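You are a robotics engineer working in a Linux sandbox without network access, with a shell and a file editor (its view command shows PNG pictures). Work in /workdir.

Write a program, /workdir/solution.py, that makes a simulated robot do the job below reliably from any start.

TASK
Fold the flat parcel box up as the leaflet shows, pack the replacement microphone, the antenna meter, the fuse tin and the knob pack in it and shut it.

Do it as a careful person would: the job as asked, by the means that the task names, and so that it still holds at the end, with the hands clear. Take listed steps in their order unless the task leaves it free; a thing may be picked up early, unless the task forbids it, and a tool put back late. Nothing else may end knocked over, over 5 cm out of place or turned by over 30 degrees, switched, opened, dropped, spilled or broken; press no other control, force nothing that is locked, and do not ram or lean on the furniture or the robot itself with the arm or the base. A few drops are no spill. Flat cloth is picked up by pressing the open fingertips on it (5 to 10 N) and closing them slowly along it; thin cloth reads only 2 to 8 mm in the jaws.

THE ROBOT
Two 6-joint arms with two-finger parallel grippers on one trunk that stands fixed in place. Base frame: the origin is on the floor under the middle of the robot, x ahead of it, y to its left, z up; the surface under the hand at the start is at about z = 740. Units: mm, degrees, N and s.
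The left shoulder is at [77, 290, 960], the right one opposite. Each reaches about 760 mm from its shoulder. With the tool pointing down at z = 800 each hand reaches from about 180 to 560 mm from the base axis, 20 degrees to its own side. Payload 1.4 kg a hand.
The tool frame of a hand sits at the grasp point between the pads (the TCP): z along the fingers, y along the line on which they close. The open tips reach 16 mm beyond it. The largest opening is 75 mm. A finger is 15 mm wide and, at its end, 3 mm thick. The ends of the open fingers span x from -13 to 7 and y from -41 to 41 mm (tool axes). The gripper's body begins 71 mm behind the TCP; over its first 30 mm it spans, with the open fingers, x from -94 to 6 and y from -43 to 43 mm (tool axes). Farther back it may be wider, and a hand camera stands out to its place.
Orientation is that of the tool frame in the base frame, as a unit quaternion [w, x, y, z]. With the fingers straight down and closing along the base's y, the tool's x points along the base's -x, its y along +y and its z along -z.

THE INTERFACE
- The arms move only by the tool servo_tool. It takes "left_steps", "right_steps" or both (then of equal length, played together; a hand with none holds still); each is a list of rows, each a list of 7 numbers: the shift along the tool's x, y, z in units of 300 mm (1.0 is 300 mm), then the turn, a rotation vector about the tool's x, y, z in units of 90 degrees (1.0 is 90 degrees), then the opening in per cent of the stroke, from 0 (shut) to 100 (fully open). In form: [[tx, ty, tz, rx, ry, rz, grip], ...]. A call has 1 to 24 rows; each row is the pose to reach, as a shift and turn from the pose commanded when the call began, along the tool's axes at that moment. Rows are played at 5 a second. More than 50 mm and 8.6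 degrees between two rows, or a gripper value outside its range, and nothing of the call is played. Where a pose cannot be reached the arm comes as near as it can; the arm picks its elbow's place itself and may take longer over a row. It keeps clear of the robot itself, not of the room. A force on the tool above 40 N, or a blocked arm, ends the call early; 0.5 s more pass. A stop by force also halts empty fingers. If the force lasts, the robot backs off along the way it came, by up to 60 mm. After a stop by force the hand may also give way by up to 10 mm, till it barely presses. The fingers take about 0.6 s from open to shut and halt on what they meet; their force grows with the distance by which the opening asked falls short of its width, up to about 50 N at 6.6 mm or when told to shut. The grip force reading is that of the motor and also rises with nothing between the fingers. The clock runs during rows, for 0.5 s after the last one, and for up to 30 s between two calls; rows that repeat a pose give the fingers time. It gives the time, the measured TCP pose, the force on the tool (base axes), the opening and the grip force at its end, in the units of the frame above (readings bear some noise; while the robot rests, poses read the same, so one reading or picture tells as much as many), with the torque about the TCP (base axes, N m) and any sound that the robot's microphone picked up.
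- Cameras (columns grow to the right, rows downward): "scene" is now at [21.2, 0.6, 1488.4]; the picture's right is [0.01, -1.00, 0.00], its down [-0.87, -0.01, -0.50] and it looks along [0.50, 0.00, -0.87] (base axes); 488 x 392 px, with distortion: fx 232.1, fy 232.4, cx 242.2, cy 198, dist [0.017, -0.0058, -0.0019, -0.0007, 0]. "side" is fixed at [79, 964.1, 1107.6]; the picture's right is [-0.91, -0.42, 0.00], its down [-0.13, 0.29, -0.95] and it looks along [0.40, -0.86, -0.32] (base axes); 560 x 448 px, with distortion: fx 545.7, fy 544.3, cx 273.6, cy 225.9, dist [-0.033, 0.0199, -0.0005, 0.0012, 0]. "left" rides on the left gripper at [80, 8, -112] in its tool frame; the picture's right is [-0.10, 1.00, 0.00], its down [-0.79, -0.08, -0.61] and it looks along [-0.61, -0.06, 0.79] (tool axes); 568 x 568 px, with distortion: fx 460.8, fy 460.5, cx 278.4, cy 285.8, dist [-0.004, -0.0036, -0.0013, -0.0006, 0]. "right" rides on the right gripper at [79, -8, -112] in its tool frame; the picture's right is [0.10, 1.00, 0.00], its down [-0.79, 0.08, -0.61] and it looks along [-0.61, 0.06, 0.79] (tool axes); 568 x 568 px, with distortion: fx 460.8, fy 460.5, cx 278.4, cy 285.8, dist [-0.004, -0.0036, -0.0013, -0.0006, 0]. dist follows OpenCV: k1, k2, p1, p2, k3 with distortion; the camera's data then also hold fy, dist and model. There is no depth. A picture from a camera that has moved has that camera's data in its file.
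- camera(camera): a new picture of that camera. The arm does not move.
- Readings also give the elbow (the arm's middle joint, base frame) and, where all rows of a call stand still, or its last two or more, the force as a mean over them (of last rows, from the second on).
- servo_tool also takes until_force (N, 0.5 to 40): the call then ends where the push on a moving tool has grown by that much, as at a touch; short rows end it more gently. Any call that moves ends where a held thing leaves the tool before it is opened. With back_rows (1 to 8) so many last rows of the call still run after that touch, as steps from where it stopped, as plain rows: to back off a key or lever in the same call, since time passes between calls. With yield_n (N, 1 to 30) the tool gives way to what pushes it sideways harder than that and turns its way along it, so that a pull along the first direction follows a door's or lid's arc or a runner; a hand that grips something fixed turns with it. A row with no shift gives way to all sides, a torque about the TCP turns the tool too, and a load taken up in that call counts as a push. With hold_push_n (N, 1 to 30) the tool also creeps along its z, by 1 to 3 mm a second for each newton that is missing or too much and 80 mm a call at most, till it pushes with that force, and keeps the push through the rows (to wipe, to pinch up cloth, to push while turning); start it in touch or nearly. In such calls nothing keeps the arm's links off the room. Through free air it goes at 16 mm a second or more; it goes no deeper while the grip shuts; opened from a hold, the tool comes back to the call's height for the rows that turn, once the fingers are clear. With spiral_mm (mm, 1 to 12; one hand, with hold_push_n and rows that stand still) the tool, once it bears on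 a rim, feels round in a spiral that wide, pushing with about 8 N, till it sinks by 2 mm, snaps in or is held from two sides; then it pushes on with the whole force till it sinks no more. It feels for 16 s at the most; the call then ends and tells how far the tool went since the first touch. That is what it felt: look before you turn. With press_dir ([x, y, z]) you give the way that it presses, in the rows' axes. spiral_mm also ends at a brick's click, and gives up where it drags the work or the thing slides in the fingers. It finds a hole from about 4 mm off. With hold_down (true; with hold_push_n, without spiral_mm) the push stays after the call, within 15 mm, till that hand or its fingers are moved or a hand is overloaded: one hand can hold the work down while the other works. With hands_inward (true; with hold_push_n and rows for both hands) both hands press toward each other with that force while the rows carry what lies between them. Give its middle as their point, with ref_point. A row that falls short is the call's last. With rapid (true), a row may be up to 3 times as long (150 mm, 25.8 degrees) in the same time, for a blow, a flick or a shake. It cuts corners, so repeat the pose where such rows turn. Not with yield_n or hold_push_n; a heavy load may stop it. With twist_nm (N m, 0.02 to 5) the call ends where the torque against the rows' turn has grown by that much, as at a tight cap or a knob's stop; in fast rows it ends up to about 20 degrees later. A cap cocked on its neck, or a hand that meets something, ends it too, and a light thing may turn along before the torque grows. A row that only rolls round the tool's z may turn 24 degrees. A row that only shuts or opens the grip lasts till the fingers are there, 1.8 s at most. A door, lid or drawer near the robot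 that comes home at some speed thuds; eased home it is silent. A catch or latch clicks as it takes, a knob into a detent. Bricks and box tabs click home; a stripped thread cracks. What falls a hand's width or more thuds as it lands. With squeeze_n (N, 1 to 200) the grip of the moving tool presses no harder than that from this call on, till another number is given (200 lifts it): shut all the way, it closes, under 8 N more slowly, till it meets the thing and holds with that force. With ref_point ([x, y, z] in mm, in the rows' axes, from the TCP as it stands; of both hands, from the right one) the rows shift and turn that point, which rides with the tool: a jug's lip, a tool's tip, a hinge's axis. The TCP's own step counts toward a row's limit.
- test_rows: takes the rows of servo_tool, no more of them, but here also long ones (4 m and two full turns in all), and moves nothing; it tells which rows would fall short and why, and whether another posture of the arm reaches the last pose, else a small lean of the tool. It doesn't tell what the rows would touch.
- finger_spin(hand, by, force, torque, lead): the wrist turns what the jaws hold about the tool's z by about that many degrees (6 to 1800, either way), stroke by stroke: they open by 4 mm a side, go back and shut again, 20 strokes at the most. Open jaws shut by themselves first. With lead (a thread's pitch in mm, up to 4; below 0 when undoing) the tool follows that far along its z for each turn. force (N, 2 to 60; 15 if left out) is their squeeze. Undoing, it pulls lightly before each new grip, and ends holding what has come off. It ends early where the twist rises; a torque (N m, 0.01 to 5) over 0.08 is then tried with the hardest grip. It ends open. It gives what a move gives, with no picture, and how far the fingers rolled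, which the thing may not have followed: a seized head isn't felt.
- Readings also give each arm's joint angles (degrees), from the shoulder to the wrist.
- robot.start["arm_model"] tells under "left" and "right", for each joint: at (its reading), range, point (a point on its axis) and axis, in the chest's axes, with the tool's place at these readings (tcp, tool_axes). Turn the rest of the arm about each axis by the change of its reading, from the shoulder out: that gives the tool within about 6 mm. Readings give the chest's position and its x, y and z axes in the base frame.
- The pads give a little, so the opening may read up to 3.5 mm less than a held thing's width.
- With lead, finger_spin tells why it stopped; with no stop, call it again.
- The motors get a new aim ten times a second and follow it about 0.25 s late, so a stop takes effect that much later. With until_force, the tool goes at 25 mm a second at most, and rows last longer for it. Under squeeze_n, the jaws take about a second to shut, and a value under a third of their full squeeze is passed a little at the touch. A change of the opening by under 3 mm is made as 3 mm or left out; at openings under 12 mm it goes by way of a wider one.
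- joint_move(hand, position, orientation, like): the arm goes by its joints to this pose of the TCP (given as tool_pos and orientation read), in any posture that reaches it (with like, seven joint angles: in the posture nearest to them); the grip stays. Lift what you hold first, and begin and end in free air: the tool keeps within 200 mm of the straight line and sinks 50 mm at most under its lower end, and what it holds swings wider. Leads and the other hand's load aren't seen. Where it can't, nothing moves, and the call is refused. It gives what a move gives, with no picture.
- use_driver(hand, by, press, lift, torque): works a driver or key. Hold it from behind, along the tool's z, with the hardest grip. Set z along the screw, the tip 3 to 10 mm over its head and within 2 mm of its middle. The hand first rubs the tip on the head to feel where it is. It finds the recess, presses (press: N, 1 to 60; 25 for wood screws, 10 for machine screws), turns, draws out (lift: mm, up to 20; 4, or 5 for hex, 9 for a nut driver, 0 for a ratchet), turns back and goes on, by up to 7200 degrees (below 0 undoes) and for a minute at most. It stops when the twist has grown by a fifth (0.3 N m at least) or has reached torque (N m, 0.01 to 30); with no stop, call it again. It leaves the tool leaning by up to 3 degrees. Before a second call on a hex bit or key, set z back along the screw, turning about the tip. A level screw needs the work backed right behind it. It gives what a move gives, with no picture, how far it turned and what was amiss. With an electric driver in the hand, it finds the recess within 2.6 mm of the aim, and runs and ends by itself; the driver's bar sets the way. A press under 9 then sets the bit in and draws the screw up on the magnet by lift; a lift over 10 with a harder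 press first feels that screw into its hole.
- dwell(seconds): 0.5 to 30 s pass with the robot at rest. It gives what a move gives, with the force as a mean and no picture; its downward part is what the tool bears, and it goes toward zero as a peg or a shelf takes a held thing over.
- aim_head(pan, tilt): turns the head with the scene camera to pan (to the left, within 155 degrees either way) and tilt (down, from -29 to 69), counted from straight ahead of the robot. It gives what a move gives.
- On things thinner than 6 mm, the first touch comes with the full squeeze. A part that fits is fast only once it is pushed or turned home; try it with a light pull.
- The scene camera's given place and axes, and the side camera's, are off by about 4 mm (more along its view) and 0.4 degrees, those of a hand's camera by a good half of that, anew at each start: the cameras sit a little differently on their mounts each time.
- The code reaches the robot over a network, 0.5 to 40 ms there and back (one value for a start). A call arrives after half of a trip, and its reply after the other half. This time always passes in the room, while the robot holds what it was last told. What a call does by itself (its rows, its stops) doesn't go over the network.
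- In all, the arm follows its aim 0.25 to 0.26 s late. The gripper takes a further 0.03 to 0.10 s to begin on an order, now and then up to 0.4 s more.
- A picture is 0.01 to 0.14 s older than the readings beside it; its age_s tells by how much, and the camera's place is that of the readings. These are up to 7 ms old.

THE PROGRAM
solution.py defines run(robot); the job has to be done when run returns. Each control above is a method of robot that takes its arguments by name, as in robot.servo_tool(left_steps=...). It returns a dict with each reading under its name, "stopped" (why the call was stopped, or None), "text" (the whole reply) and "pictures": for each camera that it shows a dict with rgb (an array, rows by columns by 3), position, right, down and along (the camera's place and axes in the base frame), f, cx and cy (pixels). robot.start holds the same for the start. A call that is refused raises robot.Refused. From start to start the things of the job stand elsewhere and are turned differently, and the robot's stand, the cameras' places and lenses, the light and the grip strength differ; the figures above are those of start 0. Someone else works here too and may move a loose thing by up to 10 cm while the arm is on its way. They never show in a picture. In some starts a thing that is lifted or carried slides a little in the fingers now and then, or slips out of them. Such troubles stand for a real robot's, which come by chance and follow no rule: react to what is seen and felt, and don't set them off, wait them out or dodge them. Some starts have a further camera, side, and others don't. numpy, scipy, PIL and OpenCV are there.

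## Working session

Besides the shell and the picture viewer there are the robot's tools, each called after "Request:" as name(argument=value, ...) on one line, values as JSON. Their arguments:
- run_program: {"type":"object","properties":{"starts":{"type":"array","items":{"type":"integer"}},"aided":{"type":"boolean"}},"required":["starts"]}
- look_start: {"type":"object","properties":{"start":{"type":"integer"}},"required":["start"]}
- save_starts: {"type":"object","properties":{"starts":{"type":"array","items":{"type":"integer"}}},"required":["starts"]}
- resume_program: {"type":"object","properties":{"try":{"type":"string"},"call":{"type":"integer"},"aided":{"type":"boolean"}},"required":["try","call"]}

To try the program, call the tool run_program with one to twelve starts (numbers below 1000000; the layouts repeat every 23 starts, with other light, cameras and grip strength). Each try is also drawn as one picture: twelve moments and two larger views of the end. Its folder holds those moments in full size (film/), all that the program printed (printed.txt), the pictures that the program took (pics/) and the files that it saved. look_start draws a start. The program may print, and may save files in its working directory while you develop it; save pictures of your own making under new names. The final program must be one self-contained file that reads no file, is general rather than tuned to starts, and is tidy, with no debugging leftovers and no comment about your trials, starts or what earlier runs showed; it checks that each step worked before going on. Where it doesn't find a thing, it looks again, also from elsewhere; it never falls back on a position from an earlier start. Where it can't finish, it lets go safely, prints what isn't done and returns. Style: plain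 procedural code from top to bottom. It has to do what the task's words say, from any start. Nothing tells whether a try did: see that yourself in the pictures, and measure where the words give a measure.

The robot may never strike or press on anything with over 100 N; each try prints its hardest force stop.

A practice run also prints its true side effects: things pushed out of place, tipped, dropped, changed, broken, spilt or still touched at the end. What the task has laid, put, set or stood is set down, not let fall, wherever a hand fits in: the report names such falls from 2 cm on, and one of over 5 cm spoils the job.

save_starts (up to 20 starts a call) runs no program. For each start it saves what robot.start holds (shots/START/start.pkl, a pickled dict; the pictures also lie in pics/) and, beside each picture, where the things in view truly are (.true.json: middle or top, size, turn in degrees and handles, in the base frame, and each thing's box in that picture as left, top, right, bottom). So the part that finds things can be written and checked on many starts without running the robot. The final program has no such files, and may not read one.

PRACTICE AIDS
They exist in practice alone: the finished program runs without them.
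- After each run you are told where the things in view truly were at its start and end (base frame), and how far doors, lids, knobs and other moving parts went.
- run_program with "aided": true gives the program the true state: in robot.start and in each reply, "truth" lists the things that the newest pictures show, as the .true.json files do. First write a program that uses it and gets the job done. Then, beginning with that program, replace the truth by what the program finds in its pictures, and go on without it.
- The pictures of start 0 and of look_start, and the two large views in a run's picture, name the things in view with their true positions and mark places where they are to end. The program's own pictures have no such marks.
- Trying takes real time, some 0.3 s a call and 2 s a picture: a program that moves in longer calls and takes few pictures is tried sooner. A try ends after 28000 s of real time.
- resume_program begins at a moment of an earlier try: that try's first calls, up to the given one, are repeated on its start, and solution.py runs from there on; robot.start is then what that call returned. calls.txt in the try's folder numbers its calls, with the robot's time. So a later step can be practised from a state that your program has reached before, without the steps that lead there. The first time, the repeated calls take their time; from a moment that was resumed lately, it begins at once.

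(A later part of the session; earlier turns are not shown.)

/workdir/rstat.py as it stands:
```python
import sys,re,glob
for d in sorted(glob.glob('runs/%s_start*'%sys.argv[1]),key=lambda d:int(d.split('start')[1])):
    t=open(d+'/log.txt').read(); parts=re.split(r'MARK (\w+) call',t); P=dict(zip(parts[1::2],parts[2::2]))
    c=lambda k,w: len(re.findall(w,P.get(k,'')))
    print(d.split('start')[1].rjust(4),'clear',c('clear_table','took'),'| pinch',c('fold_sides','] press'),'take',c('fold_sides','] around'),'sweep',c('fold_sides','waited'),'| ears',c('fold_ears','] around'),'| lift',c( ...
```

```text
truly, at the end (base frame, mm): flat parcel box middle [392.0, 67.0, 741.0], turned 5.0 degrees; flat parcel box back wall middle [384.0, 147.0, 772.0], turned to 87.9 degrees (shut 90.0, open 0.0); flat parcel box right back ear middle [452.0, 149.0, 772.0], turned to 89.6 degrees (shut 90.0, open 0.0); flat parcel box left lid wing middle [299.0, 62.0, 778.0], turned to 88.9 degrees (shut 90.0, open 0.0); flat parcel box lid middle [391.0, 74.0, 802.0], turned to 92.7 degrees (shut 90.0, open 0.0); flat parcel box left side middle [295.0, 58.0, 772.0], turned to 89.4 degrees (shut 90.0, open 0.0)
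truly, parts that move: flat parcel box front wall turns from 90 (shut) to 0 (open) degrees: -0 at the start, -1.5 to 90.6 on the way, 89.6 at the end; flat parcel box left side turns from 90 (shut) to 0 (open) degrees: 0 at the start, 0 to 143.8 on the way, 89.4 at the end; flat parcel box wall top turns from 90 (shut) to 0 (open) degrees: -0 at the start, -0.4 to 104.9 on the way, 84.2 at the end; flat parcel box back wall turns from 90 (shut) to 0 (open) degrees: -0 at the start, -1.7 to 88.8 on the way, 87.9 at the end; flat parcel box left front ear turns from 90 (shut) to 0 (open) degrees: -0 at the start, -16.6 to 151.3 on the way, 89.6 at the end; flat parcel box right side turns from 90 (shut) to 0 (open) degrees: -0 at the start, -0 to 144.1 on the way, 89.4 at the end; flat parcel box inner wall turns from 90 (shut) to 0 (open) degrees: -0 at the start, -0.7 to 108.6 on the way, 95.1 at the end; flat parcel box left back ear turns from 90 (shut) to 0 (open) degrees: 0 at the start, -16.8 to 151.4 on the way, 89.6 at the end
DONE t 1561.0 calls 1058

start 36: the program ran to its end; ended at 1405 s after 909 calls; force stops 1, the hardest at 40 N; side effects: none; picture: runs/064_start36/film.png
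truly, at the start (base frame, mm): flat parcel box middle [429.0, 348.0, 741.0], turned 17.0 degrees; replacement microphone middle [309.0, 97.0, 752.0], turned 22.0 degrees; flat parcel box inside top [429.0, 350.0, 743.0], turned 17.0 degrees; antenna meter middle [335.0, -125.0, 751.0], turned -153.0 degrees; fuse tin middle [335.0, -30.0, 749.0], turned 6.0 degrees; knob pack middle [446.0, -101.0, 750.0], turned 20.0 degrees; flat parcel box left side middle [307.0, 312.0, 741.0], turned to 0.0 degrees (shut 90.0, open 0.0); flat parcel box left back ear middle [277.0, 413.0, 741.0], turned to 0.0 degrees (shut 90.0, open 0.0); flat parcel box left front ear middle [337.0, 211.0, 741.0], turned to -0.0 degrees (shut 90.0, open 0.0); flat parcel box back wall middle [398.0, 454.0, 741.0], turned to -0.0 degrees (shut 90.0, open 0.0); flat parcel box front wall middle [460.0, 243.0, 741.0], turned to -0.0 degrees (shut 90.0, open 0.0); flat parcel box wall top middle [470.0, 211.0, 741.0], turned to -0.0 degrees (shut 90.0, open 0.0); flat parcel box inner wall middle [479.0, 179.0, 741.0], turned to -0.0 degrees (shut 90.0, open 0.0); flat parcel box right side middle [551.0, 385.0, 741.0], turned to -0.0 degrees (shut 90.0, open 0.0); flat parcel box left lid wing middle [256.0, 524.0, 741.0], turned to 0.0 degrees (shut 90.0, open 0.0); flat parcel box lid middle [368.0, 554.0, 741.0], turned to 0.0 degrees (shut 90.0, open 0.0)
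truly, at the end (base frame, mm): flat parcel box middle [390.0, 70.0, 741.0], turned 5.0 degrees; flat parcel box back wall middle [383.0, 150.0, 772.0], turned to 88.0 degrees (shut 90.0, open 0.0); flat parcel box right back ear middle [450.0, 152.0, 772.0], turned to 89.7 degrees (shut 90.0, open 0.0); flat parcel box left lid wing middle [298.0, 66.0, 778.0], turned to 88.7 degrees (shut 90.0, open 0.0); flat parcel box lid middle [389.0, 77.0, 802.0], turned to 92.7 degrees (shut 90.0, open 0.0); flat parcel box left side middle [294.0, 61.0, 772.0], turned to 89.4 degrees (shut 90.0, open 0.0)
truly, parts that move: flat parcel box left side turns from 90 (shut) to 0 (open) degrees: 0 at the start, 0 to 144.2 on the way, 89.4 at the end; flat parcel box left back ear turns from 90 (shut) to 0 (open) degrees: 0 at the start, -17.8 to 151.5 on the way, 89.7 at the end; flat parcel box left front ear turns from 90 (shut) to 0 (open) degrees: -0 at the start, -17.5 to 151.3 on the way, 89.6 at the end; flat parcel box back wall turns from 90 (shut) to 0 (open) degrees: -0 at the start, -1.9 to 88.3 on the way, 88 at the end; flat parcel box front wall turns from 90 (shut) to 0 (open) degrees: -0 at the start, -1.1 to 90.7 on the way, 89.6 at the end; flat parcel box wall top turns from 90 (shut) to 0 (open) degrees: -0 at the start, -1 to 106.6 on the way, 83.4 at the end; flat parcel box inner wall turns from 90 (shut) to 0 (open) degrees: -0 at the start, -0.9 to 111.2 on the way, 95.9 at the end; flat parcel box right side turns from 90 (shut) to 0 (open) degrees: -0 at the start, -0 to 143.9 on the way, 88.9 at the end
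DONE t 1401.2 calls 909

start 37: the program ran to its end; ended at 1552 s after 1040 calls; force stops 0; side effects: none; picture: runs/064_start37/film.png
truly, at the start (base frame, mm): flat parcel box middle [488.0, 291.0, 741.0], turned 19.0 degrees; replacement microphone middle [410.0, -54.0, 752.0], turned 62.0 degrees; flat parcel box inside top [488.0, 293.0, 743.0], turned 19.0 degrees; antenna meter middle [684.0, -102.0, 751.0], turned 68.0 degrees; fuse tin middle [649.0, 29.0, 749.0], turned -142.0 degrees; knob pack middle [546.0, 7.0, 750.0], turned -72.0 degrees; flat parcel box left side middle [368.0, 250.0, 741.0], turned to 0.0 degrees (shut 90.0, open 0.0); flat parcel box left back ear middle [334.0, 349.0, 741.0], turned to 0.0 degrees (shut 90.0, open 0.0); flat parcel box left front ear middle [402.0, 150.0, 741.0], turned to -0.0 degrees (shut 90.0, open 0.0); flat parcel box back wall middle [453.0, 395.0, 741.0], turned to -0.0 degrees (shut 90.0, open 0.0); flat parcel box left lid wing middle [308.0, 460.0, 741.0], turned to 0.0 degrees (shut 90.0, open 0.0); flat parcel box front wall middle [524.0, 187.0, 741.0], turned to -0.0 degrees (shut 90.0, open 0.0); flat parcel box wall top middle [535.0, 155.0, 741.0], turned to -0.0 degrees (shut 90.0, open 0.0); flat parcel box inner wall middle [546.0, 124.0, 741.0], turned to -0.0 degrees (shut 90.0, open 0.0); flat parcel box lid middle [419.0, 494.0, 741.0], turned to 0.0 degrees (shut 90.0, open 0.0); flat parcel box right side middle [609.0, 332.0, 741.0], turned to -0.0 degrees (shut 90.0, open 0.0)
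truly, at the end (base frame, mm): flat parcel box middle [386.0, 69.0, 741.0], turned 4.0 degrees; flat parcel box back wall middle [380.0, 149.0, 772.0], turned to 89.1 degrees (shut 90.0, open 0.0); flat parcel box right back ear middle [448.0, 150.0, 772.0], turned to 89.5 degrees (shut 90.0, open 0.0); flat parcel box left lid wing middle [294.0, 65.0, 778.0], turned to 88.5 degrees (shut 90.0, open 0.0); flat parcel box lid middle [386.0, 75.0, 801.0], turned to 91.9 degrees (shut 90.0, open 0.0); flat parcel box left side middle [290.0, 62.0, 772.0], turned to 89.4 degrees (shut 90.0, open 0.0)
truly, parts that move: flat parcel box left side turns from 90 (shut) to 0 (open) degrees: 0 at the start, 0 to 144.7 on the way, 89.4 at the end; flat parcel box left back ear turns from 90 (shut) to 0 (open) degrees: 0 at the start, -19 to 151.4 on the way, 89.5 at the end; flat parcel box left front ear turns from 90 (shut) to 0 (open) degrees: -0 at the start, -18.8 to 152.1 on the way, 89.6 at the end; flat parcel box back wall turns from 90 (shut) to 0 (open) degrees: -0 at the start, -1.9 to 90.4 on the way, 89.1 at the end; flat parcel box left lid wing turns from 90 (shut) to 0 (open) degrees: 0 at the start, -0.2 to 153.3 on the way, 88.5 at the end; flat parcel box front wall turns from 90 (shut) to 0 (open) degrees: -0 at the start, -0.6 to 90.6 on the way, 89.6 at the end; flat parcel box wall top turns from 90 (shut) to 0 (open) degrees: -0 at the start, -1.1 to 98.2 on the way, 83.2 at the end; flat parcel box inner wall turns from 90 (shut) to 0 (open) degrees: -0 at the start, -0.5 to 110.8 on the way, 96.1 at the end
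DONE t 1547.8 calls 1040

start 38: the program ran to its end; ended at 1439 s after 908 calls; force stops 1, the hardest at 40 N; side effects: none; picture: runs/064_start38/film.png
truly, at the start (base frame, mm): flat parcel box middle [435.0, 202.0, 741.0], turned 20.0 degrees; replacement microphone middle [411.0, -46.0, 752.0], turned -102.0 degrees; flat parcel box inside top [435.0, 203.0, 743.0], turned 20.0 degrees; antenna meter middle [361.0, -134.0, 751.0], turned 118.0 degrees; fuse tin middle [625.0, 14.0, 749.0], turned -126.0 degrees; knob pack middle [484.0, -162.0, 750.0], turned -65.0 degrees; flat parcel box left side middle [316.0, 157.0, 741.0], turned to 0.0 degrees (shut 90.0, open 0.0); flat parcel box left back ear middle [280.0, 256.0, 741.0], turned to 0.0 degrees (shut 90.0, open 0.0); flat parcel box back wall middle [397.0, 304.0, 741.0], turned to -0.0 degrees (shut 90.0, open 0.0); flat parcel box left front ear middle [353.0, 59.0, 741.0], turned to -0.0 degrees (shut 90.0, open 0.0); flat parcel box front wall middle [473.0, 99.0, 741.0], turned to -0.0 degrees (shut 90.0, open 0.0); flat parcel box left lid wing middle [251.0, 366.0, 741.0], turned to 0.0 degrees (shut 90.0, open 0.0); flat parcel box lid middle [361.0, 403.0, 741.0], turned to -0.0 degrees (shut 90.0, open 0.0); flat parcel box wall top middle [485.0, 67.0, 741.0], turned to -0.0 degrees (shut 90.0, open 0.0); flat parcel box right side middle [554.0, 246.0, 741.0], turned to -0.0 degrees (shut 90.0, open 0.0); flat parcel box right back ear middle [518.0, 344.0, 741.0], turned to 0.0 degrees (shut 90.0, open 0.0)
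truly, at the end (base frame, mm): flat parcel box middle [394.0, 65.0, 741.0], turned 5.0 degrees; flat parcel box back wall middle [387.0, 144.0, 772.0], turned to 88.0 degrees (shut 90.0, open 0.0); flat parcel box right back ear middle [455.0, 146.0, 772.0], turned to 89.5 degrees (shut 90.0, open 0.0); flat parcel box left lid wing middle [302.0, 60.0, 778.0], turned to 88.3 degrees (shut 90.0, open 0.0); flat parcel box lid middle [394.0, 72.0, 801.0], turned to 93.1 degrees (shut 90.0, open 0.0); flat parcel box left side middle [298.0, 56.0, 772.0], turned to 89.4 degrees (shut 90.0, open 0.0)
truly, parts that move: flat parcel box left side turns from 90 (shut) to 0 (open) degrees: 0 at the start, 0 to 144.4 on the way, 89.4 at the end; flat parcel box left back ear turns from 90 (shut) to 0 (open) degrees: 0 at the start, -18.3 to 150.7 on the way, 89.5 at the end; flat parcel box back wall turns from 90 (shut) to 0 (open) degrees: -0 at the start, -1.6 to 90.4 on the way, 88 at the end; flat parcel box left front ear turns from 90 (shut) to 0 (open) degrees: -0 at the start, -18.1 to 152.6 on the way, 89.6 at the end; flat parcel box front wall turns from 90 (shut) to 0 (open) degrees: -0 at the start, -1.5 to 90.6 on the way, 89.6 at the end; flat parcel box left lid wing turns from 90 (shut) to 0 (open) degrees: 0 at the start, -0.1 to 152.9 on the way, 88.3 at the end; flat parcel box lid turns from 90 (shut) to 0 (open) degrees: -0 at the start, -0.2 to 93.1 on the way, 93.1 at the end; flat parcel box wall top turns from 90 (shut) to 0 (open) degrees: -0 at the start, -0.3 to 98.4 on the way, 83.2 at the end
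DONE t 1434.1 calls 908

start 40: the program ran to its end; ended at 1541 s after 1019 calls; force stops 0; side effects: none; picture: runs/064_start40/film.png
truly, at the start (base frame, mm): flat parcel box middle [408.0, 230.0, 741.0], turned -30.0 degrees; replacement microphone middle [465.0, -121.0, 752.0], turned -152.0 degrees; flat parcel box inside top [408.0, 232.0, 743.0], turned -30.0 degrees; antenna meter middle [296.0, -94.0, 751.0], turned -171.0 degrees; fuse tin middle [469.0, -14.0, 749.0], turned 136.0 degrees; knob pack middle [585.0, -35.0, 750.0], turned 68.0 degrees; flat parcel box left side middle [298.0, 294.0, 741.0], turned to -0.0 degrees (shut 90.0, open 0.0); flat parcel box left front ear middle [245.0, 203.0, 741.0], turned to -0.0 degrees (shut 90.0, open 0.0); flat parcel box front wall middle [352.0, 135.0, 741.0], turned to -0.0 degrees (shut 90.0, open 0.0); flat parcel box left back ear middle [351.0, 385.0, 741.0], turned to 0.0 degrees (shut 90.0, open 0.0); flat parcel box back wall middle [463.0, 325.0, 741.0], turned to -0.0 degrees (shut 90.0, open 0.0); flat parcel box wall top middle [335.0, 106.0, 741.0], turned to -0.0 degrees (shut 90.0, open 0.0); flat parcel box inner wall middle [318.0, 77.0, 741.0], turned to -0.0 degrees (shut 90.0, open 0.0); flat parcel box right side middle [517.0, 166.0, 741.0], turned to -0.0 degrees (shut 90.0, open 0.0); flat parcel box right front ear middle [464.0, 75.0, 741.0], turned to -0.0 degrees (shut 90.0, open 0.0); flat parcel box right back ear middle [570.0, 257.0, 741.0], turned to 0.0 degrees (shut 90.0, open 0.0)
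truly, at the end (base frame, mm): flat parcel box middle [396.0, 68.0, 741.0], turned 5.0 degrees; flat parcel box back wall middle [389.0, 147.0, 772.0], turned to 89.7 degrees (shut 90.0, open 0.0); flat parcel box right back ear middle [456.0, 149.0, 772.0], turned to 89.6 degrees (shut 90.0, open 0.0); flat parcel box left lid wing middle [303.0, 61.0, 780.0], turned to 88.2 degrees (shut 90.0, open 0.0); flat parcel box lid middle [395.0, 73.0, 803.0], turned to 89.5 degrees (shut 90.0, open 0.0); flat parcel box left side middle [299.0, 59.0, 772.0], turned to 89.2 degrees (shut 90.0, open 0.0)
truly, parts that move: flat parcel box left side turns from 90 (shut) to 0 (open) degrees: -0 at the start, -0 to 143.6 on the way, 89.2 at the end; flat parcel box left front ear turns from 90 (shut) to 0 (open) degrees: -0 at the start, -16 to 152.3 on the way, 89.6 at the end; flat parcel box front wall turns from 90 (shut) to 0 (open) degrees: -0 at the start, -2.5 to 90.6 on the way, 89.6 at the end; flat parcel box left back ear turns from 90 (shut) to 0 (open) degrees: 0 at the start, -16.2 to 151 on the way, 89.6 at the end; flat parcel box back wall turns from 90 (shut) to 0 (open) degrees: -0 at the start, -1.2 to 90.4 on the way, 89.7 at the end; flat parcel box wall top turns from 90 (shut) to 0 (open) degrees: -0 at the start, -0.3 to 98 on the way, 81.1 at the end; flat parcel box inner wall turns from 90 (shut) to 0 (open) degrees: -0 at the start, -0.3 to 110.7 on the way, 98.2 at the end; flat parcel box right side turns from 90 (shut) to 0 (open) degrees: -0 at the start, -0 to 145 on the way, 88.9 at the end
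DONE t 1537.2 calls 1019

start 41: the program ran to its end; ended at 1486 s after 973 calls; force stops 0; side effects: none; picture: runs/064_start41/film.png
truly, at the start (base frame, mm): flat parcel box middle [472.0, 345.0, 741.0], turned -17.0 degrees; replacement microphone middle [359.0, 34.0, 752.0], turned 15.0 degrees; flat parcel box inside top [472.0, 347.0, 743.0], turned -17.0 degrees; antenna meter middle [470.0, -102.0, 751.0], turned -54.0 degrees; fuse tin middle [608.0, 115.0, 749.0], turned 3.0 degrees; knob pack middle [456.0, 4.0, 750.0], turned -49.0 degrees; flat parcel box left front ear middle [320.0, 282.0, 742.0], turned to 0.0 degrees (shut 90.0, open 0.0); flat parcel box left side middle [350.0, 382.0, 742.0], turned to 0.0 degrees (shut 90.0, open 0.0); flat parcel box front wall middle [440.0, 240.0, 741.0], turned to -0.0 degrees (shut 90.0, open 0.0); flat parcel box wall top middle [430.0, 208.0, 741.0], turned to 0.0 degrees (shut 90.0, open 0.0); flat parcel box inner wall middle [420.0, 176.0, 741.0], turned to 0.0 degrees (shut 90.0, open 0.0); flat parcel box left back ear middle [381.0, 483.0, 742.0], turned to 0.0 degrees (shut 90.0, open 0.0); flat parcel box back wall middle [504.0, 450.0, 742.0], turned to 0.0 degrees (shut 90.0, open 0.0); flat parcel box right front ear middle [563.0, 208.0, 742.0], turned to 0.0 degrees (shut 90.0, open 0.0); flat parcel box right side middle [594.0, 308.0, 742.0], turned to 0.0 degrees (shut 90.0, open 0.0); flat parcel box left lid wing middle [425.0, 587.0, 742.0], turned to 0.0 degrees (shut 90.0, open 0.0)
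truly, at the end (base frame, mm): flat parcel box middle [390.0, 67.0, 741.0], turned 5.0 degrees; flat parcel box back wall middle [383.0, 146.0, 772.0], turned to 89.8 degrees (shut 90.0, open 0.0); flat parcel box right back ear middle [450.0, 148.0, 772.0], turned to 89.6 degrees (shut 90.0, open 0.0); flat parcel box left lid wing middle [297.0, 61.0, 778.0], turned to 88.6 degrees (shut 90.0, open 0.0); flat parcel box lid middle [389.0, 72.0, 801.0], turned to 91.0 degrees (shut 90.0, open 0.0); flat parcel box left side middle [293.0, 58.0, 772.0], turned to 89.3 degrees (shut 90.0, open 0.0)
truly, parts that move: flat parcel box left front ear turns from 90 (shut) to 0 (open) degrees: 0 at the start, -16.4 to 151.7 on the way, 89.6 at the end; flat parcel box left side turns from 90 (shut) to 0 (open) degrees: 0 at the start, 0 to 143.7 on the way, 89.3 at the end; flat parcel box front wall turns from 90 (shut) to 0 (open) degrees: -0 at the start, -3.3 to 90.7 on the way, 89.6 at the end; flat parcel box wall top turns from 90 (shut) to 0 (open) degrees: 0 at the start, -1.8 to 106 on the way, 83.5 at the end; flat parcel box inner wall turns from 90 (shut) to 0 (open) degrees: 0 at the start, -1.4 to 109.4 on the way, 95.8 at the end; flat parcel box left back ear turns from 90 (shut) to 0 (open) degrees: 0 at the start, -16.6 to 151.3 on the way, 89.6 at the end; flat parcel box back wall turns from 90 (shut) to 0 (open) degrees: 0 at the start, -1.5 to 90.4 on the way, 89.8 at the end; flat parcel box right front ear turns from 90 (shut) to 0 (open) degrees: 0 at the start, -17.4 to 145.7 on the way, 89.6 at the end
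DONE t 1481.4 calls 973

start 42: the program ran to its end; ended at 1360 s after 885 calls; force stops 0; side effects: none; picture: runs/064_start42/film.png
truly, at the start (base frame, mm): flat parcel box middle [337.0, 122.0, 741.0], turned -5.0 degrees; replacement microphone middle [326.0, -179.0, 752.0], turned 104.0 degrees; flat parcel box inside top [337.0, 124.0, 743.0], turned -5.0 degrees; antenna meter middle [265.0, -308.0, 751.0], turned -165.0 degrees; fuse tin middle [443.0, -199.0, 749.0], turned 58.0 degrees; knob pack middle [375.0, -291.0, 750.0], turned 132.0 degrees; flat parcel box left front ear middle [202.0, 27.0, 741.0], turned to -0.0 degrees (shut 90.0, open 0.0); flat parcel box front wall middle [328.0, 13.0, 741.0], turned to -0.0 degrees (shut 90.0, open 0.0); flat parcel box left side middle [210.0, 132.0, 741.0], turned to 0.0 degrees (shut 90.0, open 0.0); flat parcel box wall top middle [325.0, -21.0, 741.0], turned to -0.0 degrees (shut 90.0, open 0.0); flat parcel box inner wall middle [322.0, -54.0, 741.0], turned to -0.0 degrees (shut 90.0, open 0.0); flat parcel box left back ear middle [218.0, 237.0, 741.0], turned to 0.0 degrees (shut 90.0, open 0.0); flat parcel box back wall middle [345.0, 232.0, 741.0], turned to -0.0 degrees (shut 90.0, open 0.0); flat parcel box right front ear middle [455.0, 7.0, 741.0], turned to -0.0 degrees (shut 90.0, open 0.0); flat parcel box right side middle [463.0, 112.0, 741.0], turned to -0.0 degrees (shut 90.0, open 0.0); flat parcel box right back ear middle [472.0, 217.0, 741.0], turned to 0.0 degrees (shut 90.0, open 0.0)
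truly, at the end (base frame, mm): flat parcel box middle [394.0, 72.0, 741.0], turned 4.0 degrees; flat parcel box left back ear middle [322.0, 143.0, 772.0], turned to 89.6 degrees (shut 90.0, open 0.0); flat parcel box back wall middle [389.0, 151.0, 772.0], turned to 89.7 degrees (shut 90.0, open 0.0); flat parcel box right back ear middle [456.0, 152.0, 772.0], turned to 89.6 degrees (shut 90.0, open 0.0); flat parcel box left lid wing middle [302.0, 67.0, 778.0], turned to 88.8 degrees (shut 90.0, open 0.0); flat parcel box left side middle [298.0, 65.0, 772.0], turned to 89.3 degrees (shut 90.0, open 0.0); flat parcel box lid middle [394.0, 77.0, 801.0], turned to 91.1 degrees (shut 90.0, open 0.0)
truly, parts that move: flat parcel box left front ear turns from 90 (shut) to 0 (open) degrees: -0 at the start, -12.8 to 151 on the way, 89.6 at the end; flat parcel box front wall turns from 90 (shut) to 0 (open) degrees: -0 at the start, -1.8 to 90.8 on the way, 89.6 at the end; flat parcel box left side turns from 90 (shut) to 0 (open) degrees: 0 at the start, 0 to 142.3 on the way, 89.3 at the end; flat parcel box wall top turns from 90 (shut) to 0 (open) degrees: -0 at the start, -0.2 to 97.7 on the way, 83.5 at the end; flat parcel box inner wall turns from 90 (shut) to 0 (open) degrees: -0 at the start, -0.1 to 108.9 on the way, 95.8 at the end; flat parcel box left back ear turns from 90 (shut) to 0 (open) degrees: 0 at the start, -13 to 152 on the way, 89.6 at the end; flat parcel box back wall turns from 90 (shut) to 0 (open) degrees: -0 at the start, -1.6 to 90.4 on the way, 89.7 at the end; flat parcel box right front ear turns from 90 (shut) to 0 (open) degrees: -0 at the start, -13.5 to 151.5 on the way, 89.6 at the end
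DONE t 1355.6 calls 885

start 43: the program ran to its end; ended at 1536 s after 1036 calls; force stops 0; side effects: none; picture: runs/064_start43/film.png
truly, at the start (base frame, mm): flat parcel box middle [494.0, 261.0, 741.0], turned -17.0 degrees; replacement microphone middle [440.0, -13.0, 752.0], turned 81.0 degrees; flat parcel box inside top [494.0, 262.0, 743.0], turned -17.0 degrees; antenna meter middle [474.0, -101.0, 751.0], turned -81.0 degrees; fuse tin middle [622.0, 25.0, 749.0], turned 106.0 degrees; knob pack middle [598.0, -119.0, 750.0], turned 22.0 degrees; flat parcel box left front ear middle [342.0, 197.0, 741.0], turned to -0.0 degrees (shut 90.0, open 0.0); flat parcel box wall top middle [452.0, 123.0, 741.0], turned to -0.0 degrees (shut 90.0, open 0.0); flat parcel box inner wall middle [442.0, 91.0, 741.0], turned to -0.0 degrees (shut 90.0, open 0.0); flat parcel box left side middle [372.0, 298.0, 741.0], turned to 0.0 degrees (shut 90.0, open 0.0); flat parcel box front wall middle [462.0, 156.0, 741.0], turned to -0.0 degrees (shut 90.0, open 0.0); flat parcel box left back ear middle [403.0, 398.0, 741.0], turned to 0.0 degrees (shut 90.0, open 0.0); flat parcel box right front ear middle [585.0, 123.0, 741.0], turned to -0.0 degrees (shut 90.0, open 0.0); flat parcel box back wall middle [526.0, 366.0, 741.0], turned to -0.0 degrees (shut 90.0, open 0.0); flat parcel box right side middle [616.0, 223.0, 741.0], turned to -0.0 degrees (shut 90.0, open 0.0); flat parcel box left lid wing middle [447.0, 503.0, 741.0], turned to 0.0 degrees (shut 90.0, open 0.0)
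truly, at the end (base frame, mm): flat parcel box middle [386.0, 67.0, 741.0], turned 6.0 degrees; flat parcel box back wall middle [378.0, 147.0, 772.0], turned to 88.9 degrees (shut 90.0, open 0.0); flat parcel box right back ear middle [446.0, 150.0, 772.0], turned to 89.5 degrees (shut 90.0, open 0.0); flat parcel box lid middle [386.0, 73.0, 802.0], turned to 91.8 degrees (shut 90.0, open 0.0); flat parcel box left lid wing middle [294.0, 60.0, 778.0], turned to 88.4 degrees (shut 90.0, open 0.0)
truly, parts that move: flat parcel box left front ear turns from 90 (shut) to 0 (open) degrees: -0 at the start, -17.5 to 150.5 on the way, 89.6 at the end; flat parcel box wall top turns from 90 (shut) to 0 (open) degrees: -0 at the start, -0.2 to 106.3 on the way, 83.6 at the end; flat parcel box inner wall turns from 90 (shut) to 0 (open) degrees: -0 at the start, -0.3 to 108.3 on the way, 95.7 at the end; flat parcel box left side turns from 90 (shut) to 0 (open) degrees: 0 at the start, 0 to 144.1 on the way, 89.3 at the end; flat parcel box front wall turns from 90 (shut) to 0 (open) degrees: -0 at the start, -1.3 to 90.7 on the way, 89.6 at the end; flat parcel box left back ear turns from 90 (shut) to 0 (open) degrees: 0 at the start, -17.7 to 151.5 on the way, 89.5 at the end; flat parcel box right front ear turns from 90 (shut) to 0 (open) degrees: -0 at the start, -19.3 to 151.7 on the way, 89.6 at the end; flat parcel box back wall turns from 90 (shut) to 0 (open) degrees: -0 at the start, -1.7 to 90.3 on the way, 88.9 at the end
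DONE t 1531.0 calls 1036

start 44: the program ran to its end; ended at 1409 s after 913 calls; force stops 0; side effects: none; picture: runs/064_start44/film.png
truly, at the start (base frame, mm): flat parcel box middle [363.0, 289.0, 741.0], turned 24.0 degrees; replacement microphone middle [476.0, -76.0, 752.0], turned -19.0 degrees; flat parcel box inside top [363.0, 290.0, 743.0], turned 24.0 degrees; antenna meter middle [313.0, -100.0, 751.0], turned -84.0 degrees; fuse tin middle [411.0, 14.0, 749.0], turned -178.0 degrees; knob pack middle [494.0, -179.0, 750.0], turned -142.0 degrees; flat parcel box front wall middle [409.0, 189.0, 741.0], turned to -0.0 degrees (shut 90.0, open 0.0); flat parcel box left front ear middle [291.0, 140.0, 741.0], turned to -0.0 degrees (shut 90.0, open 0.0); flat parcel box wall top middle [423.0, 158.0, 741.0], turned to -0.0 degrees (shut 90.0, open 0.0); flat parcel box inner wall middle [437.0, 128.0, 741.0], turned to -0.0 degrees (shut 90.0, open 0.0); flat parcel box left side middle [248.0, 236.0, 741.0], turned to 0.0 degrees (shut 90.0, open 0.0); flat parcel box right front ear middle [523.0, 245.0, 741.0], turned to -0.0 degrees (shut 90.0, open 0.0); flat parcel box left back ear middle [204.0, 332.0, 741.0], turned to 0.0 degrees (shut 90.0, open 0.0); flat parcel box right side middle [479.0, 341.0, 741.0], turned to -0.0 degrees (shut 90.0, open 0.0); flat parcel box back wall middle [318.0, 389.0, 741.0], turned to -0.0 degrees (shut 90.0, open 0.0); flat parcel box right back ear middle [436.0, 437.0, 741.0], turned to 0.0 degrees (shut 90.0, open 0.0)
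truly, at the end (base frame, mm): flat parcel box middle [393.0, 70.0, 741.0], turned 5.0 degrees; flat parcel box back wall middle [387.0, 149.0, 772.0], turned to 88.2 degrees (shut 90.0, open 0.0); flat parcel box right back ear middle [454.0, 151.0, 772.0], turned to 89.5 degrees (shut 90.0, open 0.0); flat parcel box left lid wing middle [301.0, 66.0, 777.0], turned to 88.9 degrees (shut 90.0, open 0.0); flat parcel box lid middle [393.0, 76.0, 801.0], turned to 93.1 degrees (shut 90.0, open 0.0); flat parcel box left side middle [297.0, 62.0, 772.0], turned to 89.5 degrees (shut 90.0, open 0.0)
truly, parts that move: flat parcel box front wall turns from 90 (shut) to 0 (open) degrees: -0 at the start, -0.5 to 90.7 on the way, 89.6 at the end; flat parcel box left front ear turns from 90 (shut) to 0 (open) degrees: -0 at the start, -14.8 to 152.4 on the way, 89.6 at the end; flat parcel box wall top turns from 90 (shut) to 0 (open) degrees: -0 at the start, -0.2 to 105.8 on the way, 84.7 at the end; flat parcel box inner wall turns from 90 (shut) to 0 (open) degrees: -0 at the start, -0.1 to 109.2 on the way, 94.6 at the end; flat parcel box left side turns from 90 (shut) to 0 (open) degrees: 0 at the start, 0 to 143.3 on the way, 89.5 at the end; flat parcel box right front ear turns from 90 (shut) to 0 (open) degrees: -0 at the start, -17.4 to 151.4 on the way, 89.6 at the end; flat parcel box left back ear turns from 90 (shut) to 0 (open) degrees: 0 at the start, -15 to 151.7 on the way, 89.5 at the end; flat parcel box right side turns from 90 (shut) to 0 (open) degrees: -0 at the start, -0 to 144.2 on the way, 88.9 at the end
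DONE t 1404.3 calls 913
```

```bash
cd /workdir; python rstat.py 064 | cut -c1-220; grep -n -E "NOTE|MARK|took|around .*\(|over|down|sight|posture|spot|travel" runs/064_start31/log.txt | sed -n '/MARK pack/,$p' | cut -c1-230
```

```text
  31 clear 0 | pinch 4 take 1 sweep 2 | ears 4 | lift 1 crease 1 roll 1 sq 2 | flap 2 grabs 5 | pack 7 | stops 1 2 0 | DONE BW=87 FW=89? IW=93? LBE=89 LFE=89? LLW=88 LS=89 L=91 LF
  32 clear 0 | pinch 4 take 1 sweep 2 | ears 4 | lift 1 crease 1 roll 1 sq 2 | flap 2 grabs 5 | pack 5 | stops 0 2 0 | DONE BW=89 FW=89? IW=95? LBE=89 LFE=89? LLW=88 LS=89 L=91 LF
  33 clear 0 | pinch 4 take 1 sweep 2 | ears 4 | lift 1 crease 1 roll 1 sq 2 | flap 2 grabs 5 | pack 4 | stops 0 1 0 | DONE BW=89 FW=89? IW=96? LBE=89 LFE=89? LLW=88 LS=89 L=91 LF
  34 clear 3 | pinch 6 take 2 sweep 2 | ears 4 | lift 1 crease 1 roll 1 sq 2 | flap 2 grabs 5 | pack 4 | stops 0 2 0 | DONE BW=87 FW=89? IW=95? LBE=89 LFE=89? LLW=88 LS=89 L=92 LF
  36 clear 2 | pinch 4 take 1 sweep 2 | ears 4 | lift 1 crease 1 roll 1 sq 2 | flap 2 grabs 5 | pack 4 | stops 1 1 0 | DONE BW=88 FW=89? IW=95? LBE=89 LFE=89? LLW=88 LS=89 L=92 LF
  37 clear 4 | pinch 4 take 1 sweep 2 | ears 4 | lift 1 crease 1 roll 1 sq 2 | flap 2 grabs 5 | pack 6 | stops 0 1 0 | DONE BW=89 FW=89? IW=96? LBE=89 LFE=89? LLW=88 LS=89 L=91 LF
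  38 clear 2 | pinch 4 take 1 sweep 2 | ears 4 | lift 1 crease 1 roll 1 sq 2 | flap 2 grabs 5 | pack 4 | stops 1 0 0 | DONE BW=88 FW=89? IW=96? LBE=89 LFE=89? LLW=88 LS=89 L=93 LF
  40 clear 3 | pinch 4 take 2 sweep 2 | ears 4 | lift 1 crease 1 roll 1 sq 2 | flap 2 grabs 5 | pack 8 | stops 0 1 0 | DONE BW=89 FW=89? IW=98? LBE=89 LFE=89? LLW=88 LS=89 L=89 LF
  41 clear 3 | pinch 4 take 1 sweep 2 | ears 4 | lift 1 crease 1 roll 1 sq 2 | flap 2 grabs 5 | pack 4 | stops 0 2 0 | DONE BW=89 FW=89? IW=95? LBE=89 LFE=89? LLW=88 LS=89 L=91 LF
  42 clear 0 | pinch 5 take 2 sweep 2 | ears 4 | lift 1 crease 1 roll 1 sq 2 | flap 2 grabs 5 | pack 4 | stops 0 2 1 | DONE BW=89 FW=89? IW=95? LBE=89 LFE=89? LLW=88 LS=89 L=91 LF
  43 clear 2 | pinch 4 take 1 sweep 2 | ears 4 | lift 1 crease 1 roll 1 sq 2 | flap 2 grabs 5 | pack 8 | stops 0 1 0 | DONE BW=88 FW=89? IW=95? LBE=89 LFE=89? LLW=88 LS=89? L=91 L
  44 clear 3 | pinch 4 take 1 sweep 2 | ears 4 | lift 1 crease 1 roll 1 sq 2 | flap 2 grabs 5 | pack 4 | stops 0 1 3 | DONE BW=88 FW=89? IW=94? LBE=89 LFE=89? LLW=88 LS=89 L=93 LF
167:MARK pack call 664 t 1086.6
168:   spot fuse tin [ 631.3 -150.5   40. ] 0.87
169:   spot knob pack [ 499.3 -122.5   17. ] 0.94
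170:   spot microphone [ 353.3 -166.5  236. ] 0.57
171:   spot antenna meter [591.3 -18.5 170. ] 0.55
172:   sight 672 antenna meter  [ 354.3 -160.5  240. ] score 0.76 err [-2.7  2.5  1. ]
173:[675] around antenna meter (0, 24, 0) r [ -58.1 -222.6    5.6] e [-0.3 -1.2  0.9] r [ 0.1 -0.1  0.1] f [0. 0. 0.] op 68.0 0.0 IW=94 box [393, 67, 741] 5 0 
174:[676] took r [ -56.3 -221.9    6. ] e [ 1.4 -0.5  1.4] r [-0.1 -0.4 -0.2] f [0. 0. 0.] op 43.7 24.2  box [393, 67, 741] 5 0 
175:[681] over r [37.8 29.5 90.2] e [-1.2 -0.5  0.5] r [-0.3  0.   0.1] f [0. 0. 0.] op 43.7 24.3  box [393, 67, 741] 5 0 
177:[690] down r [37.4 29.2 10. ] e [-1.6 -0.8  1.3] r [-0.7  0.2  0.2] f [0. 0. 0.] op 43.7 24.4  box [393, 67, 741] 5 0 
178:   sight 701 antenna meter  [428.6 101.2 186. ] score 0.79 err [1.6 2.2 0. ]
180:   sight 706 fuse tin  [ 632.3 -146.5   42. ] score 1.02 err [-5.7 -2.5  0. ]
181:[713] around fuse tin (180, 28, 12) r [ 217.3 -237.     9.1] e [-3.2 -0.   0.3] r [0.1 0.6 0.1] f [0. 0. 0.] op 74.8 0.1  box [393, 67, 741] 5 0 
182:[714] took r [ 221.3 -236.3   10.3] e [0.8 0.7 1.6] r [0.2 0.  0.1] f [0. 0. 0.] op 37.9 25.0  box [393, 67, 741] 5 0 
183:[721] over r [-48.5  32.9  87.4] e [ 0.9  0.9 -0.4] r [ 0.2 -0.2 -0.1] f [0. 0. 0.] op 37.9 24.5  box [393, 67, 741] 5 0 
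185:[728] down r [-48.8  34.4  18.8] e [ 0.6  2.4 12.1] r [ 0.3 -0.7 -0.1] f [0. 0. 0.] op 37.8 23.8  box [393, 67, 741] 5 0 
186:   sight 736 fuse tin  [350.1 104.4   9. ] score 0.88 err [3.1 2.4 4. ]
187:   posture (58, 38, 18) False [350.1 104.4   9. ] 0.88
188:   posture (58, 18, 38) False [325.1  93.4   6. ] 0.8
190:   sight 741 fuse tin  [345.1 104.4   5. ] score 1.05 err [-1.9  2.4  0. ]
191:[745] around fuse tin (180, 16, 0) r [-38.8  38.9  10.6] e [1.  0.3 5. ] r [-0.2 -0.5 -0.3] f [0. 0. 0.] op 47.3 0.1 BW=19 LBE=79 box [393, 67, 744] 5 2 
192:[746] took r [-38.6  38.7   8.2] e [1.2 0.1 2.6] r [-0.2 -0.6 -0.4] f [0. 0. 0.] op 37.4 22.0  box [393, 67, 741] 5 0 
193:[754] over r [-52.3  31.3  85.1] e [-1.1 -0.7 -2.6] r [-0.2  0.4  0.1] f [0. 0. 0.] op 37.2 21.8  box [393, 67, 741] 5 0 
195:[761] down r [-51.6  31.7   8.5] e [-0.4 -0.3  1.9] r [ 0.  -0.   0.1] f [0. 0. 0.] op 37.2 22.2  box [393, 67, 741] 5 0 
196:   sight 769 fuse tin  [336.6  94.5  11. ] score 0.89 err [-1.4 -0.5  5. ]
197:   posture (58, 38, 18) False [336.6  94.5  11. ] 0.89
198:   posture (58, 18, 38) False [333.6  88.5   7. ] 0.78
200:   sight 773 knob pack  [ 501.3 -118.5   19. ] score 1.15 err [-3.7 -0.5  1. ]
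201:[777] around knob pack (180, 16, 0) r [  92.9 -195.7    4.5] e [-3.4  1.   0.9] r [0.  0.1 0.2] f [0. 0. 0.] op 63.3 0.0  box [393, 67, 741] 5 0 
202:[778] took r [  96.  -194.8    6. ] e [-0.2  1.9  2.4] r [ 0.2 -0.4  0.2] f [0. 0. 0.] op 39.3 23.0  box [393, 67, 741] 5 0 
203:[786] over r [ 48.1 -25.1  89. ] e [ 2.3 -0.1  0.4] r [-0.1 -0.5 -0.1] f [0. 0. 0.] op 39.2 22.8  box [393, 67, 741] 5 0 
205:[795] down r [ 49.  -23.5  14.8] e [3.2 1.5 7.2] r [ 0.5 -0.3  0.1] f [0. 0. 0.] op 39.2 22.8  box [393, 67, 741] 5 0 
206:   sight 806 knob pack  [442.4  49.7   6. ] score 1.22 err [-3.6  0.7  1. ]
208:   sight 810 microphone  [590.3 -14.5 168. ] score 0.71 err [-4.7 -0.5 -3. ]
209:[814] around microphone (27, 34, 0) r [ 196.7 -100.5    8. ] e [1.2 0.4 2.1] r [-0.1 -0.6 -0.1] f [0. 0. 0.] op 75.0 0.0  box [393, 67, 741] 5 0 
210:[815] took r [ 196.7 -100.     7.9] e [1.3 0.9 1.9] r [ 0.1 -0.3  0.2] f [0. 0. 0.] op 58.0 24.5  box [393, 67, 741] 5 0 
211:   sight 823 microphone  [595.3 -16.5 171. ] score 0.78 err [-0.7 -0.5 -1. ]
212:   sight 827 microphone  [595.3 -15.5 170. ] score 0.75 err [-0.7  0.5 -2. ]
213:[834] around microphone (27, 34, -6) r [203.2 -99.4  11.3] e [3.1 2.1 5.2] r [ 0.5 -0.6 -0.1] f [0. 0. 0.] op 74.9 0.0  box [393, 67, 741] 5 0 
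214:[835] took r [ 204.5 -100.1   12.7] e [4.4 1.4 6.7] r [ 0.5 -0.7 -0.2] f [0. 0. 0.] op 52.2 24.6  box [393, 67, 741] 5 0 
215:  NOTE 838 stopped in row 4 (right hand): the held thing left the tool; the commanded pose is now the measured one []
216:[841] over r [ 60.3 -37.4  90.5] e [0.5 0.4 0.6] r [ 0.1 -0.1 -0. ] f [0. 0. 0.] op 0.0 39.1  box [387, 69, 741] 3 0 
217:   sight 849 microphone  [313.5   4.1  25. ] score 0.05 err [-208.5    9.1  -34. ]
218:   posture (78, 48, 24) True [313.5   4.1  25. ] 0.05
219:   posture (78, 24, 48) False [378.5  61.1  16. ] 0.13
220:   posture (78, 48, 24) False [313.5   4.1  25. ] 0.08
221:   spot microphone [517.3 -12.5 231. ] 0.29
222:   spot microphone [493.3 -18.5 351. ] 0.27
223:   spot microphone [515.3  -4.5 235. ] 0.28
224:   sight 859 microphone  [418.  102.1 187. ] score 0.61 err [-104.   107.1  -52. ]
225:   sight 862 microphone  [420.  102.1 187. ] score 0.60 err [-102.   107.1  -52. ]
226:[865] around microphone (0, 24, 0) r [35.9 31.7 12.2] e [-0.4  0.   3.5] r [ 0.4 -0.  -0.4] f [0. 0. 0.] op 56.7 0.0  box [387, 69, 741] 3 0 
227:[866] took r [35.3 33.1 11.4] e [-1.   1.4  2.7] r [ 0.3 -0.1 -0.3] f [0. 0. 0.] op 44.0 24.9  box [387, 69, 741] 3 0 
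228:[872] over r [-41.3 -22.8  90.8] e [-1.2  0.2  0.1] r [ 0.2  0.2 -0.1] f [0. 0. 0.] op 44.0 25.2  box [387, 69, 741] 3 0 
230:[879] down r [-38.6 -20.4  11.6] e [1.4 2.6 1.9] r [-0.  -0.3 -0.1] f [0. 0. 0.] op 44.0 24.4  box [387, 69, 741] 3 0 
231:   sight 888 microphone  [345.5  48.3 182. ] score 0.59 err [-176.5   53.3  -57. ]
232:   posture (78, 48, 24) True [345.5  48.3 182. ] 0.59
233:   posture (78, 24, 48) False [318.5  52.3   4. ] 0.4
234:   posture (78, 48, 24) False [344.5  49.3   0. ] 0.61
236:   spot fuse tin [ 475.3 -250.5    3. ] 0.3
237:   spot knob pack [523.3  -4.5  65. ] 0.29
238:   spot microphone [517.3 -10.5 237. ] 0.36
239:   spot antenna meter [519.3  -8.5 237. ] 0.35
240:MARK shut_lid call 891 t 1358.6
```

```bash
cd /workdir && cat pv.py | head -30; python pv.py 064_start31 810,823,827,849,851,859
```

```text
from lib import *
run=sys.argv[1]; ns=[int(a) for a in sys.argv[2].split(',')]; ov=len(sys.argv)>3
L=pickle.load(open('runs/%s/log.pkl'%run,'rb')); ims=[];lab=[]
for l in L:
    if l['n'] in ns:
        p=load(l); im=overlay(p,p['camera'],S['box'],l['fold']) if ov else p['rgb']
        if l['cam']=='scene':
            c=project(p,place(0,0,0)).astype(int); im=im[max(0,c[1]-75):c[1]+75,max(0,c[0]-75):c[0]+75]
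        ims.append(cv2.resize(im,(450,450),interpolation=cv2.INTER_CUBIC)); lab.append('%d %s'%(l['n'],l['cam']))
print([(l['n'],l['cam'][0]) for l in L if min(ns)-20<l['n']<max(ns)+20])
sheet(ims,3,labels=lab)
[(806, 'r'), (810, 'r'), (823, 'r'), (827, 'r'), (849, 'r'), (852, 's'), (854, 's'), (856, 's'), (859, 'r'), (862, 'r'), (873, 'r')]
```

```bash
cd /workdir && cat src/cd_things.py; grep -n "^ITEMS\|^SHAPES\|^DARK" -A8 src/c_see.py | head -40; sed -n 830,856p runs/064_start31/calls.txt
```

```text
# ---------------------------------------------------------------- the table, the leaflet and the things to pack

def oblong(start, end, half):
    return [(start, -half), (end, -half), (end, half), (start, half)]


# Each thing: its length, width and height, the outline of its body and that of a pale patch on its top.
SHAPES = {
    'fuse tin': ((58, 38, 18), oblong(-29, 29, 19), None),
    'knob pack': ((66, 40, 20), oblong(-33, 33, 20), None),
    'microphone': ((78, 48, 24), [(-38.5, -11), (-31, -18.2), (24, -22.5), (33, -18.5), (38.5, -10), (38.5, 10),
                                  (33, 18.5), (24, 22.5), (-31, 18.2), (-38.5, 11)], oblong(3, 29, 17)),
    'antenna meter': ((86, 44, 22), oblong(-35, 35, 22), oblong(0, 31, 18)),
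}
ITEMS = dict(SHAPES)      # the same for the things as they lie now
DARK = ['microphone', 'antenna meter']


def postures(name):
    """A thing's shapes as it lies upright, on its side and upside down."""
    (length, width, height), outline, patch = SHAPES[name]
    end = max(outline)[0]
    shapes = [SHAPES[name], ((length, height, width), oblong(-end, end, height / 2), None)]
    return shapes + [((length, width, height), outline, None)] if patch else shapes


def find_table(picture):
    """The x of the table's near edge and the y of its right edge."""
    tint, (x, y) = np.log(picture['smooth'] + 8), S['box'][:2]
    xs, ys = np.arange(x - 120, x + 260, 3.), np.arange(y - 310, y - 670, -3.)
    olive = np.median(overhead(picture, tint[..., 1] - tint[..., 2], xs, ys), axis=0)
    right = ys[gaussian_filter1d(olive, 3, order=1, mode='nearest').argmax()]
    xs, ys = np.arange(x - 90, 140, -3.), np.arange(right + 10, y - 170, 3.)
    slope = gaussian_filter1d(overhead(picture, tint, xs, ys), 1, axis=0, order=1)
    strength = np.linalg.norm(np.clip(0, *np.percentile(slope, (30, 70), axis=1)), axis=1)
    return xs[np.argmax(strength >= .3 * strength.max())], right


def find_leaflet(picture):
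    """The two ends of the leaflet's foot, the right one first, or None."""
    xs, ys = np.arange(S['box'][0] + 100, 1000, 3.), np.arange(-250, 800, 3.)
    pale = overhead(picture, picture['smooth'].min(-1) * (picture['hidden'] == 0), xs, ys)
    white = cv2.morphologyEx((pale > .72 * np.percentile(pale, 97)).astype(np.uint8), cv2.MORPH_CLOSE, np.ones((5, 5)))
    count, labels, stats = cv2.connectedComponentsWithStats(white)[:3]
    if count < 2 or stats[1:, 4].max() < 1500:
        return None
    sheet = labels == 1 + stats[1:, 4].argmax()
    rim = np.c_[xs[sheet.argmax(0)], ys][sheet.any(0)]
    trials = [(np.abs(rim[:, 0] - x - slope * (rim[:, 1] - y)) < 5)
              for x, y in rim[::4] for slope in np.arange(-.4, .41, .02)]
    foot = rim[max(trials, key=np.sum)]
    line = np.polyfit(foot[:, 1], foot[:, 0], 1)
    return np.array([[np.polyval(line, y), y] for y in (foot[0, 1], foot[-1, 1])])


def corners_of(name, pose, margin=0.):
    """The eight corners of a thing that lies on the table."""
    length, width, height = ITEMS[name][0]
    return to_room([[*corner, z] for z in (0, height)
                    for corner in oblong(-length / 2 - margin, length / 2 + margin, width / 2 + margin)], pose)


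def blot(picture, mask, points):
    cv2.fillConvexPoly(mask, cv2.convexHull(np.round(project(picture, points)).astype(np.int32)), 1)


def box_shape(picture, margin=5):
    """Where the box is in a picture."""
    mask = np.zeros(picture['light'].shape, np.uint8)
    for R, shift, rim in zip(*panel_frames(S['box'], S['fold']), RIMS):
        blot(picture, mask, rim @ R.T + shift)
    return cv2.dilate(mask, np.ones((margin, margin)))


def colours(picture, name, skip):
    """The picture's colours against the table's, and how much each pixel has those of a thing."""
    tint = np.log(picture['smooth'] + 12)
    grey = (skip == 0) & (np.ptp(tint, axis=-1) < .3)
    tint -= np.median(tint[grey], axis=0) if grey.any() else 0
    red, green, blue = np.moveaxis(tint, -1, 0)
    reds, yellows, cards = np.clip([(red - green - .35) / .3, (green - blue - .45) / .2, (red - blue - .3) / .15], 0, 1)
    dark = .4 * np.clip(np.abs(green) / .4, 0, 1) * (1 - cards) - cards
    hue = {'fuse tin': reds - yellows, 'knob pack': yellows - reds}.get(name, dark)
    return np.dstack([tint, hue * (1 - skip)]).astype(np.float32)


def rim_of(outline):
    """Points along a closed outline, with their outward normals."""
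    points, normals = along_line(outline + outline[:1], 4)
    return points * [1, 1, 0], normals


def match_item(picture, name, shape, centre, reach, yaws, skip, floor):
    """The pose within reach of a place at which a thing's edges and colours best fit a picture, and how well."""
    (length, width, height), outline, patch = shape
    step = 1. if picture['name'] in SIDE else 2.
    count, border = 2 * int(reach / step) + 1, int(48 / step)
    span = (np.arange(count + 2 * border) - count // 2 - border) * step
    layers, bins = colours(picture, name, skip), np.radians(np.arange(0, 360, 15))
    edges, rises = {}, []
    for z in floor, floor + height:
        view = overhead(picture, layers, centre[0] + span, centre[1] + span, z)
        seen = overhead(picture, 1 - skip.astype(np.float32), centre[0] + span, centre[1] + span, z) > .99
        down, right = (cv2.Sobel(view[..., :3], -1, axis, 1 - axis) / 4 for axis in (0, 1))
        slopes = [down * np.cos(angle) + right * np.sin(angle) for angle in bins[:12]]
        sizes = np.linalg.norm(slopes, axis=-1)
        contrast = np.maximum(sizes - .7 * np.roll(sizes, 6, 0), 0)
        edges[z] = np.where(seen, contrast / (contrast + .25), .08)
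    rises = np.sign(np.sum(slopes, axis=-1)) * edges[z]

    def gather(images, points, normals):
        cells = np.round(points[:, :2] / step).astype(int) + border
        kinds = np.round(np.degrees(np.arctan2(normals[:, 1], normals[:, 0])) / 15).astype(int) % len(images)
        return sum(images[k][i:i + count, j:j + count] for k, (i, j) in zip(kinds, cells))

    eye = picture['camera'][0] - np.r_[centre[:2], TABLE]
    inside = np.array([[u, v, 0] for u in np.linspace(-.38, .38, 7) * length for v in np.linspace(-.35, .35, 4) * width])
    falls, best = np.r_[-rises, rises], (-np.inf, None)
    for yaw in yaws:
        R = rot(Z, yaw)
        points, normals = (part @ R.T for part in rim_of(outline))
        facing = ((eye - points) * normals).sum(1) > 0
        score = (gather(edges[z], points, normals) + gather(edges[floor], points[facing], normals[facing])) / (len(points) + facing.sum())
        if patch:
            points, normals = (part @ R.T for part in rim_of(patch))
            score = .6 * score + .4 * gather(falls, points, normals) / len(points)
        score = score + .5 * gather([view[..., 3]], inside @ R.T, inside) / len(inside)
        cell = np.unravel_index(score.argmax(), score.shape)
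        best = max(best, (score[cell], np.r_[centre[:2] + span[border:][list(cell)], yaw]), key=lambda pair: pair[0])
    return best[1], best[0]


def fit_item(picture, name, centre, reach, skip, floor=0., shape=None):
    shape = shape or ITEMS[name]
    pose, score = match_item(picture, name, shape, centre, reach, range(0, 360 if shape[2] else 180, 6), skip, floor)
    return match_item(picture, name, shape, pose, 6, pose[2] + np.arange(-5, 6), skip, floor)


def spot_items(picture, names):
    """Where the scene camera sees these things on the table."""
    near, right = S['table']
    inside = np.zeros(picture['light'].shape, np.uint8)
    blot(picture, inside, np.array([[x, y, TABLE + z] for x in (near - 8, 760) for y in (right - 8, 300) for z in (0, 20)]))
    skip = (1 - inside) | picture['hidden'] | box_shape(picture)
    blot(picture, skip, leaflet_points(15))
    clear, found = skip.copy(), {}
    for name in set(S['items']) - set(names):
        blot(picture, skip, corners_of(name, S['items'][name], 4))
    for name in [name for name in ITEMS if name in names]:
        pose, score = fit_item(picture, name, np.array([(near + 740) / 2, right + 250]), 290, skip)
        print('   spot', name, pose, round(score, 2))
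        if score > (.42 if name in DARK else .62):
            found[name] = pose
            blot(picture, skip, corners_of(name, pose, 4))
    if set(DARK) <= set(found):
        fits = {(name, at): fit_item(picture, name, found[at], 12, clear) for name in DARK for at in DARK}
        order = max(DARK, DARK[::-1], key=lambda order: sum(fits[pair][1] for pair in zip(DARK, order)))
        found.update({name: fits[name, at][0] for name, at in zip(DARK, order)})
    return found


def leaflet_points(margin=0.):
    """Points on the leaflet, which leans back from its foot."""
    a, b = np.c_[S['leaflet'], [TABLE, TABLE]]
    along = unit(b - a)
    slope = np.cross(along, Z) * np.cos(np.radians(55)) + Z * np.sin(np.radians(55))
    return np.vstack([np.linspace(a - margin * along, b + margin * along, 22) + s * slope
                      for s in np.linspace(-margin, 310 + margin, 16)])
830 1279.6 s servo_tool
831 1280.5 s servo_tool
832 1281.5 s servo_tool
833 1282.4 s servo_tool
834 1284.1 s servo_tool
835 1286.7 s servo_tool
836 1288.0 s servo_tool
837 1289.7 s servo_tool
838 1292.2 s servo_tool
839 1293.0 s joint_move
840 1293.7 s joint_move
841 1294.4 s servo_tool
842 1296.1 s servo_tool
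843 1297.5 s servo_tool
844 1298.6 s servo_tool
845 1299.5 s servo_tool
846 1300.2 s servo_tool
847 1301.2 s servo_tool
848 1302.1 s servo_tool
849 1302.1 s camera
850 1307.2 s servo_tool
851 1308.2 s aim_head
852 1308.2 s camera
853 1310.3 s aim_head
854 1310.3 s camera
855 1312.2 s aim_head
856 1312.2 s camera
```

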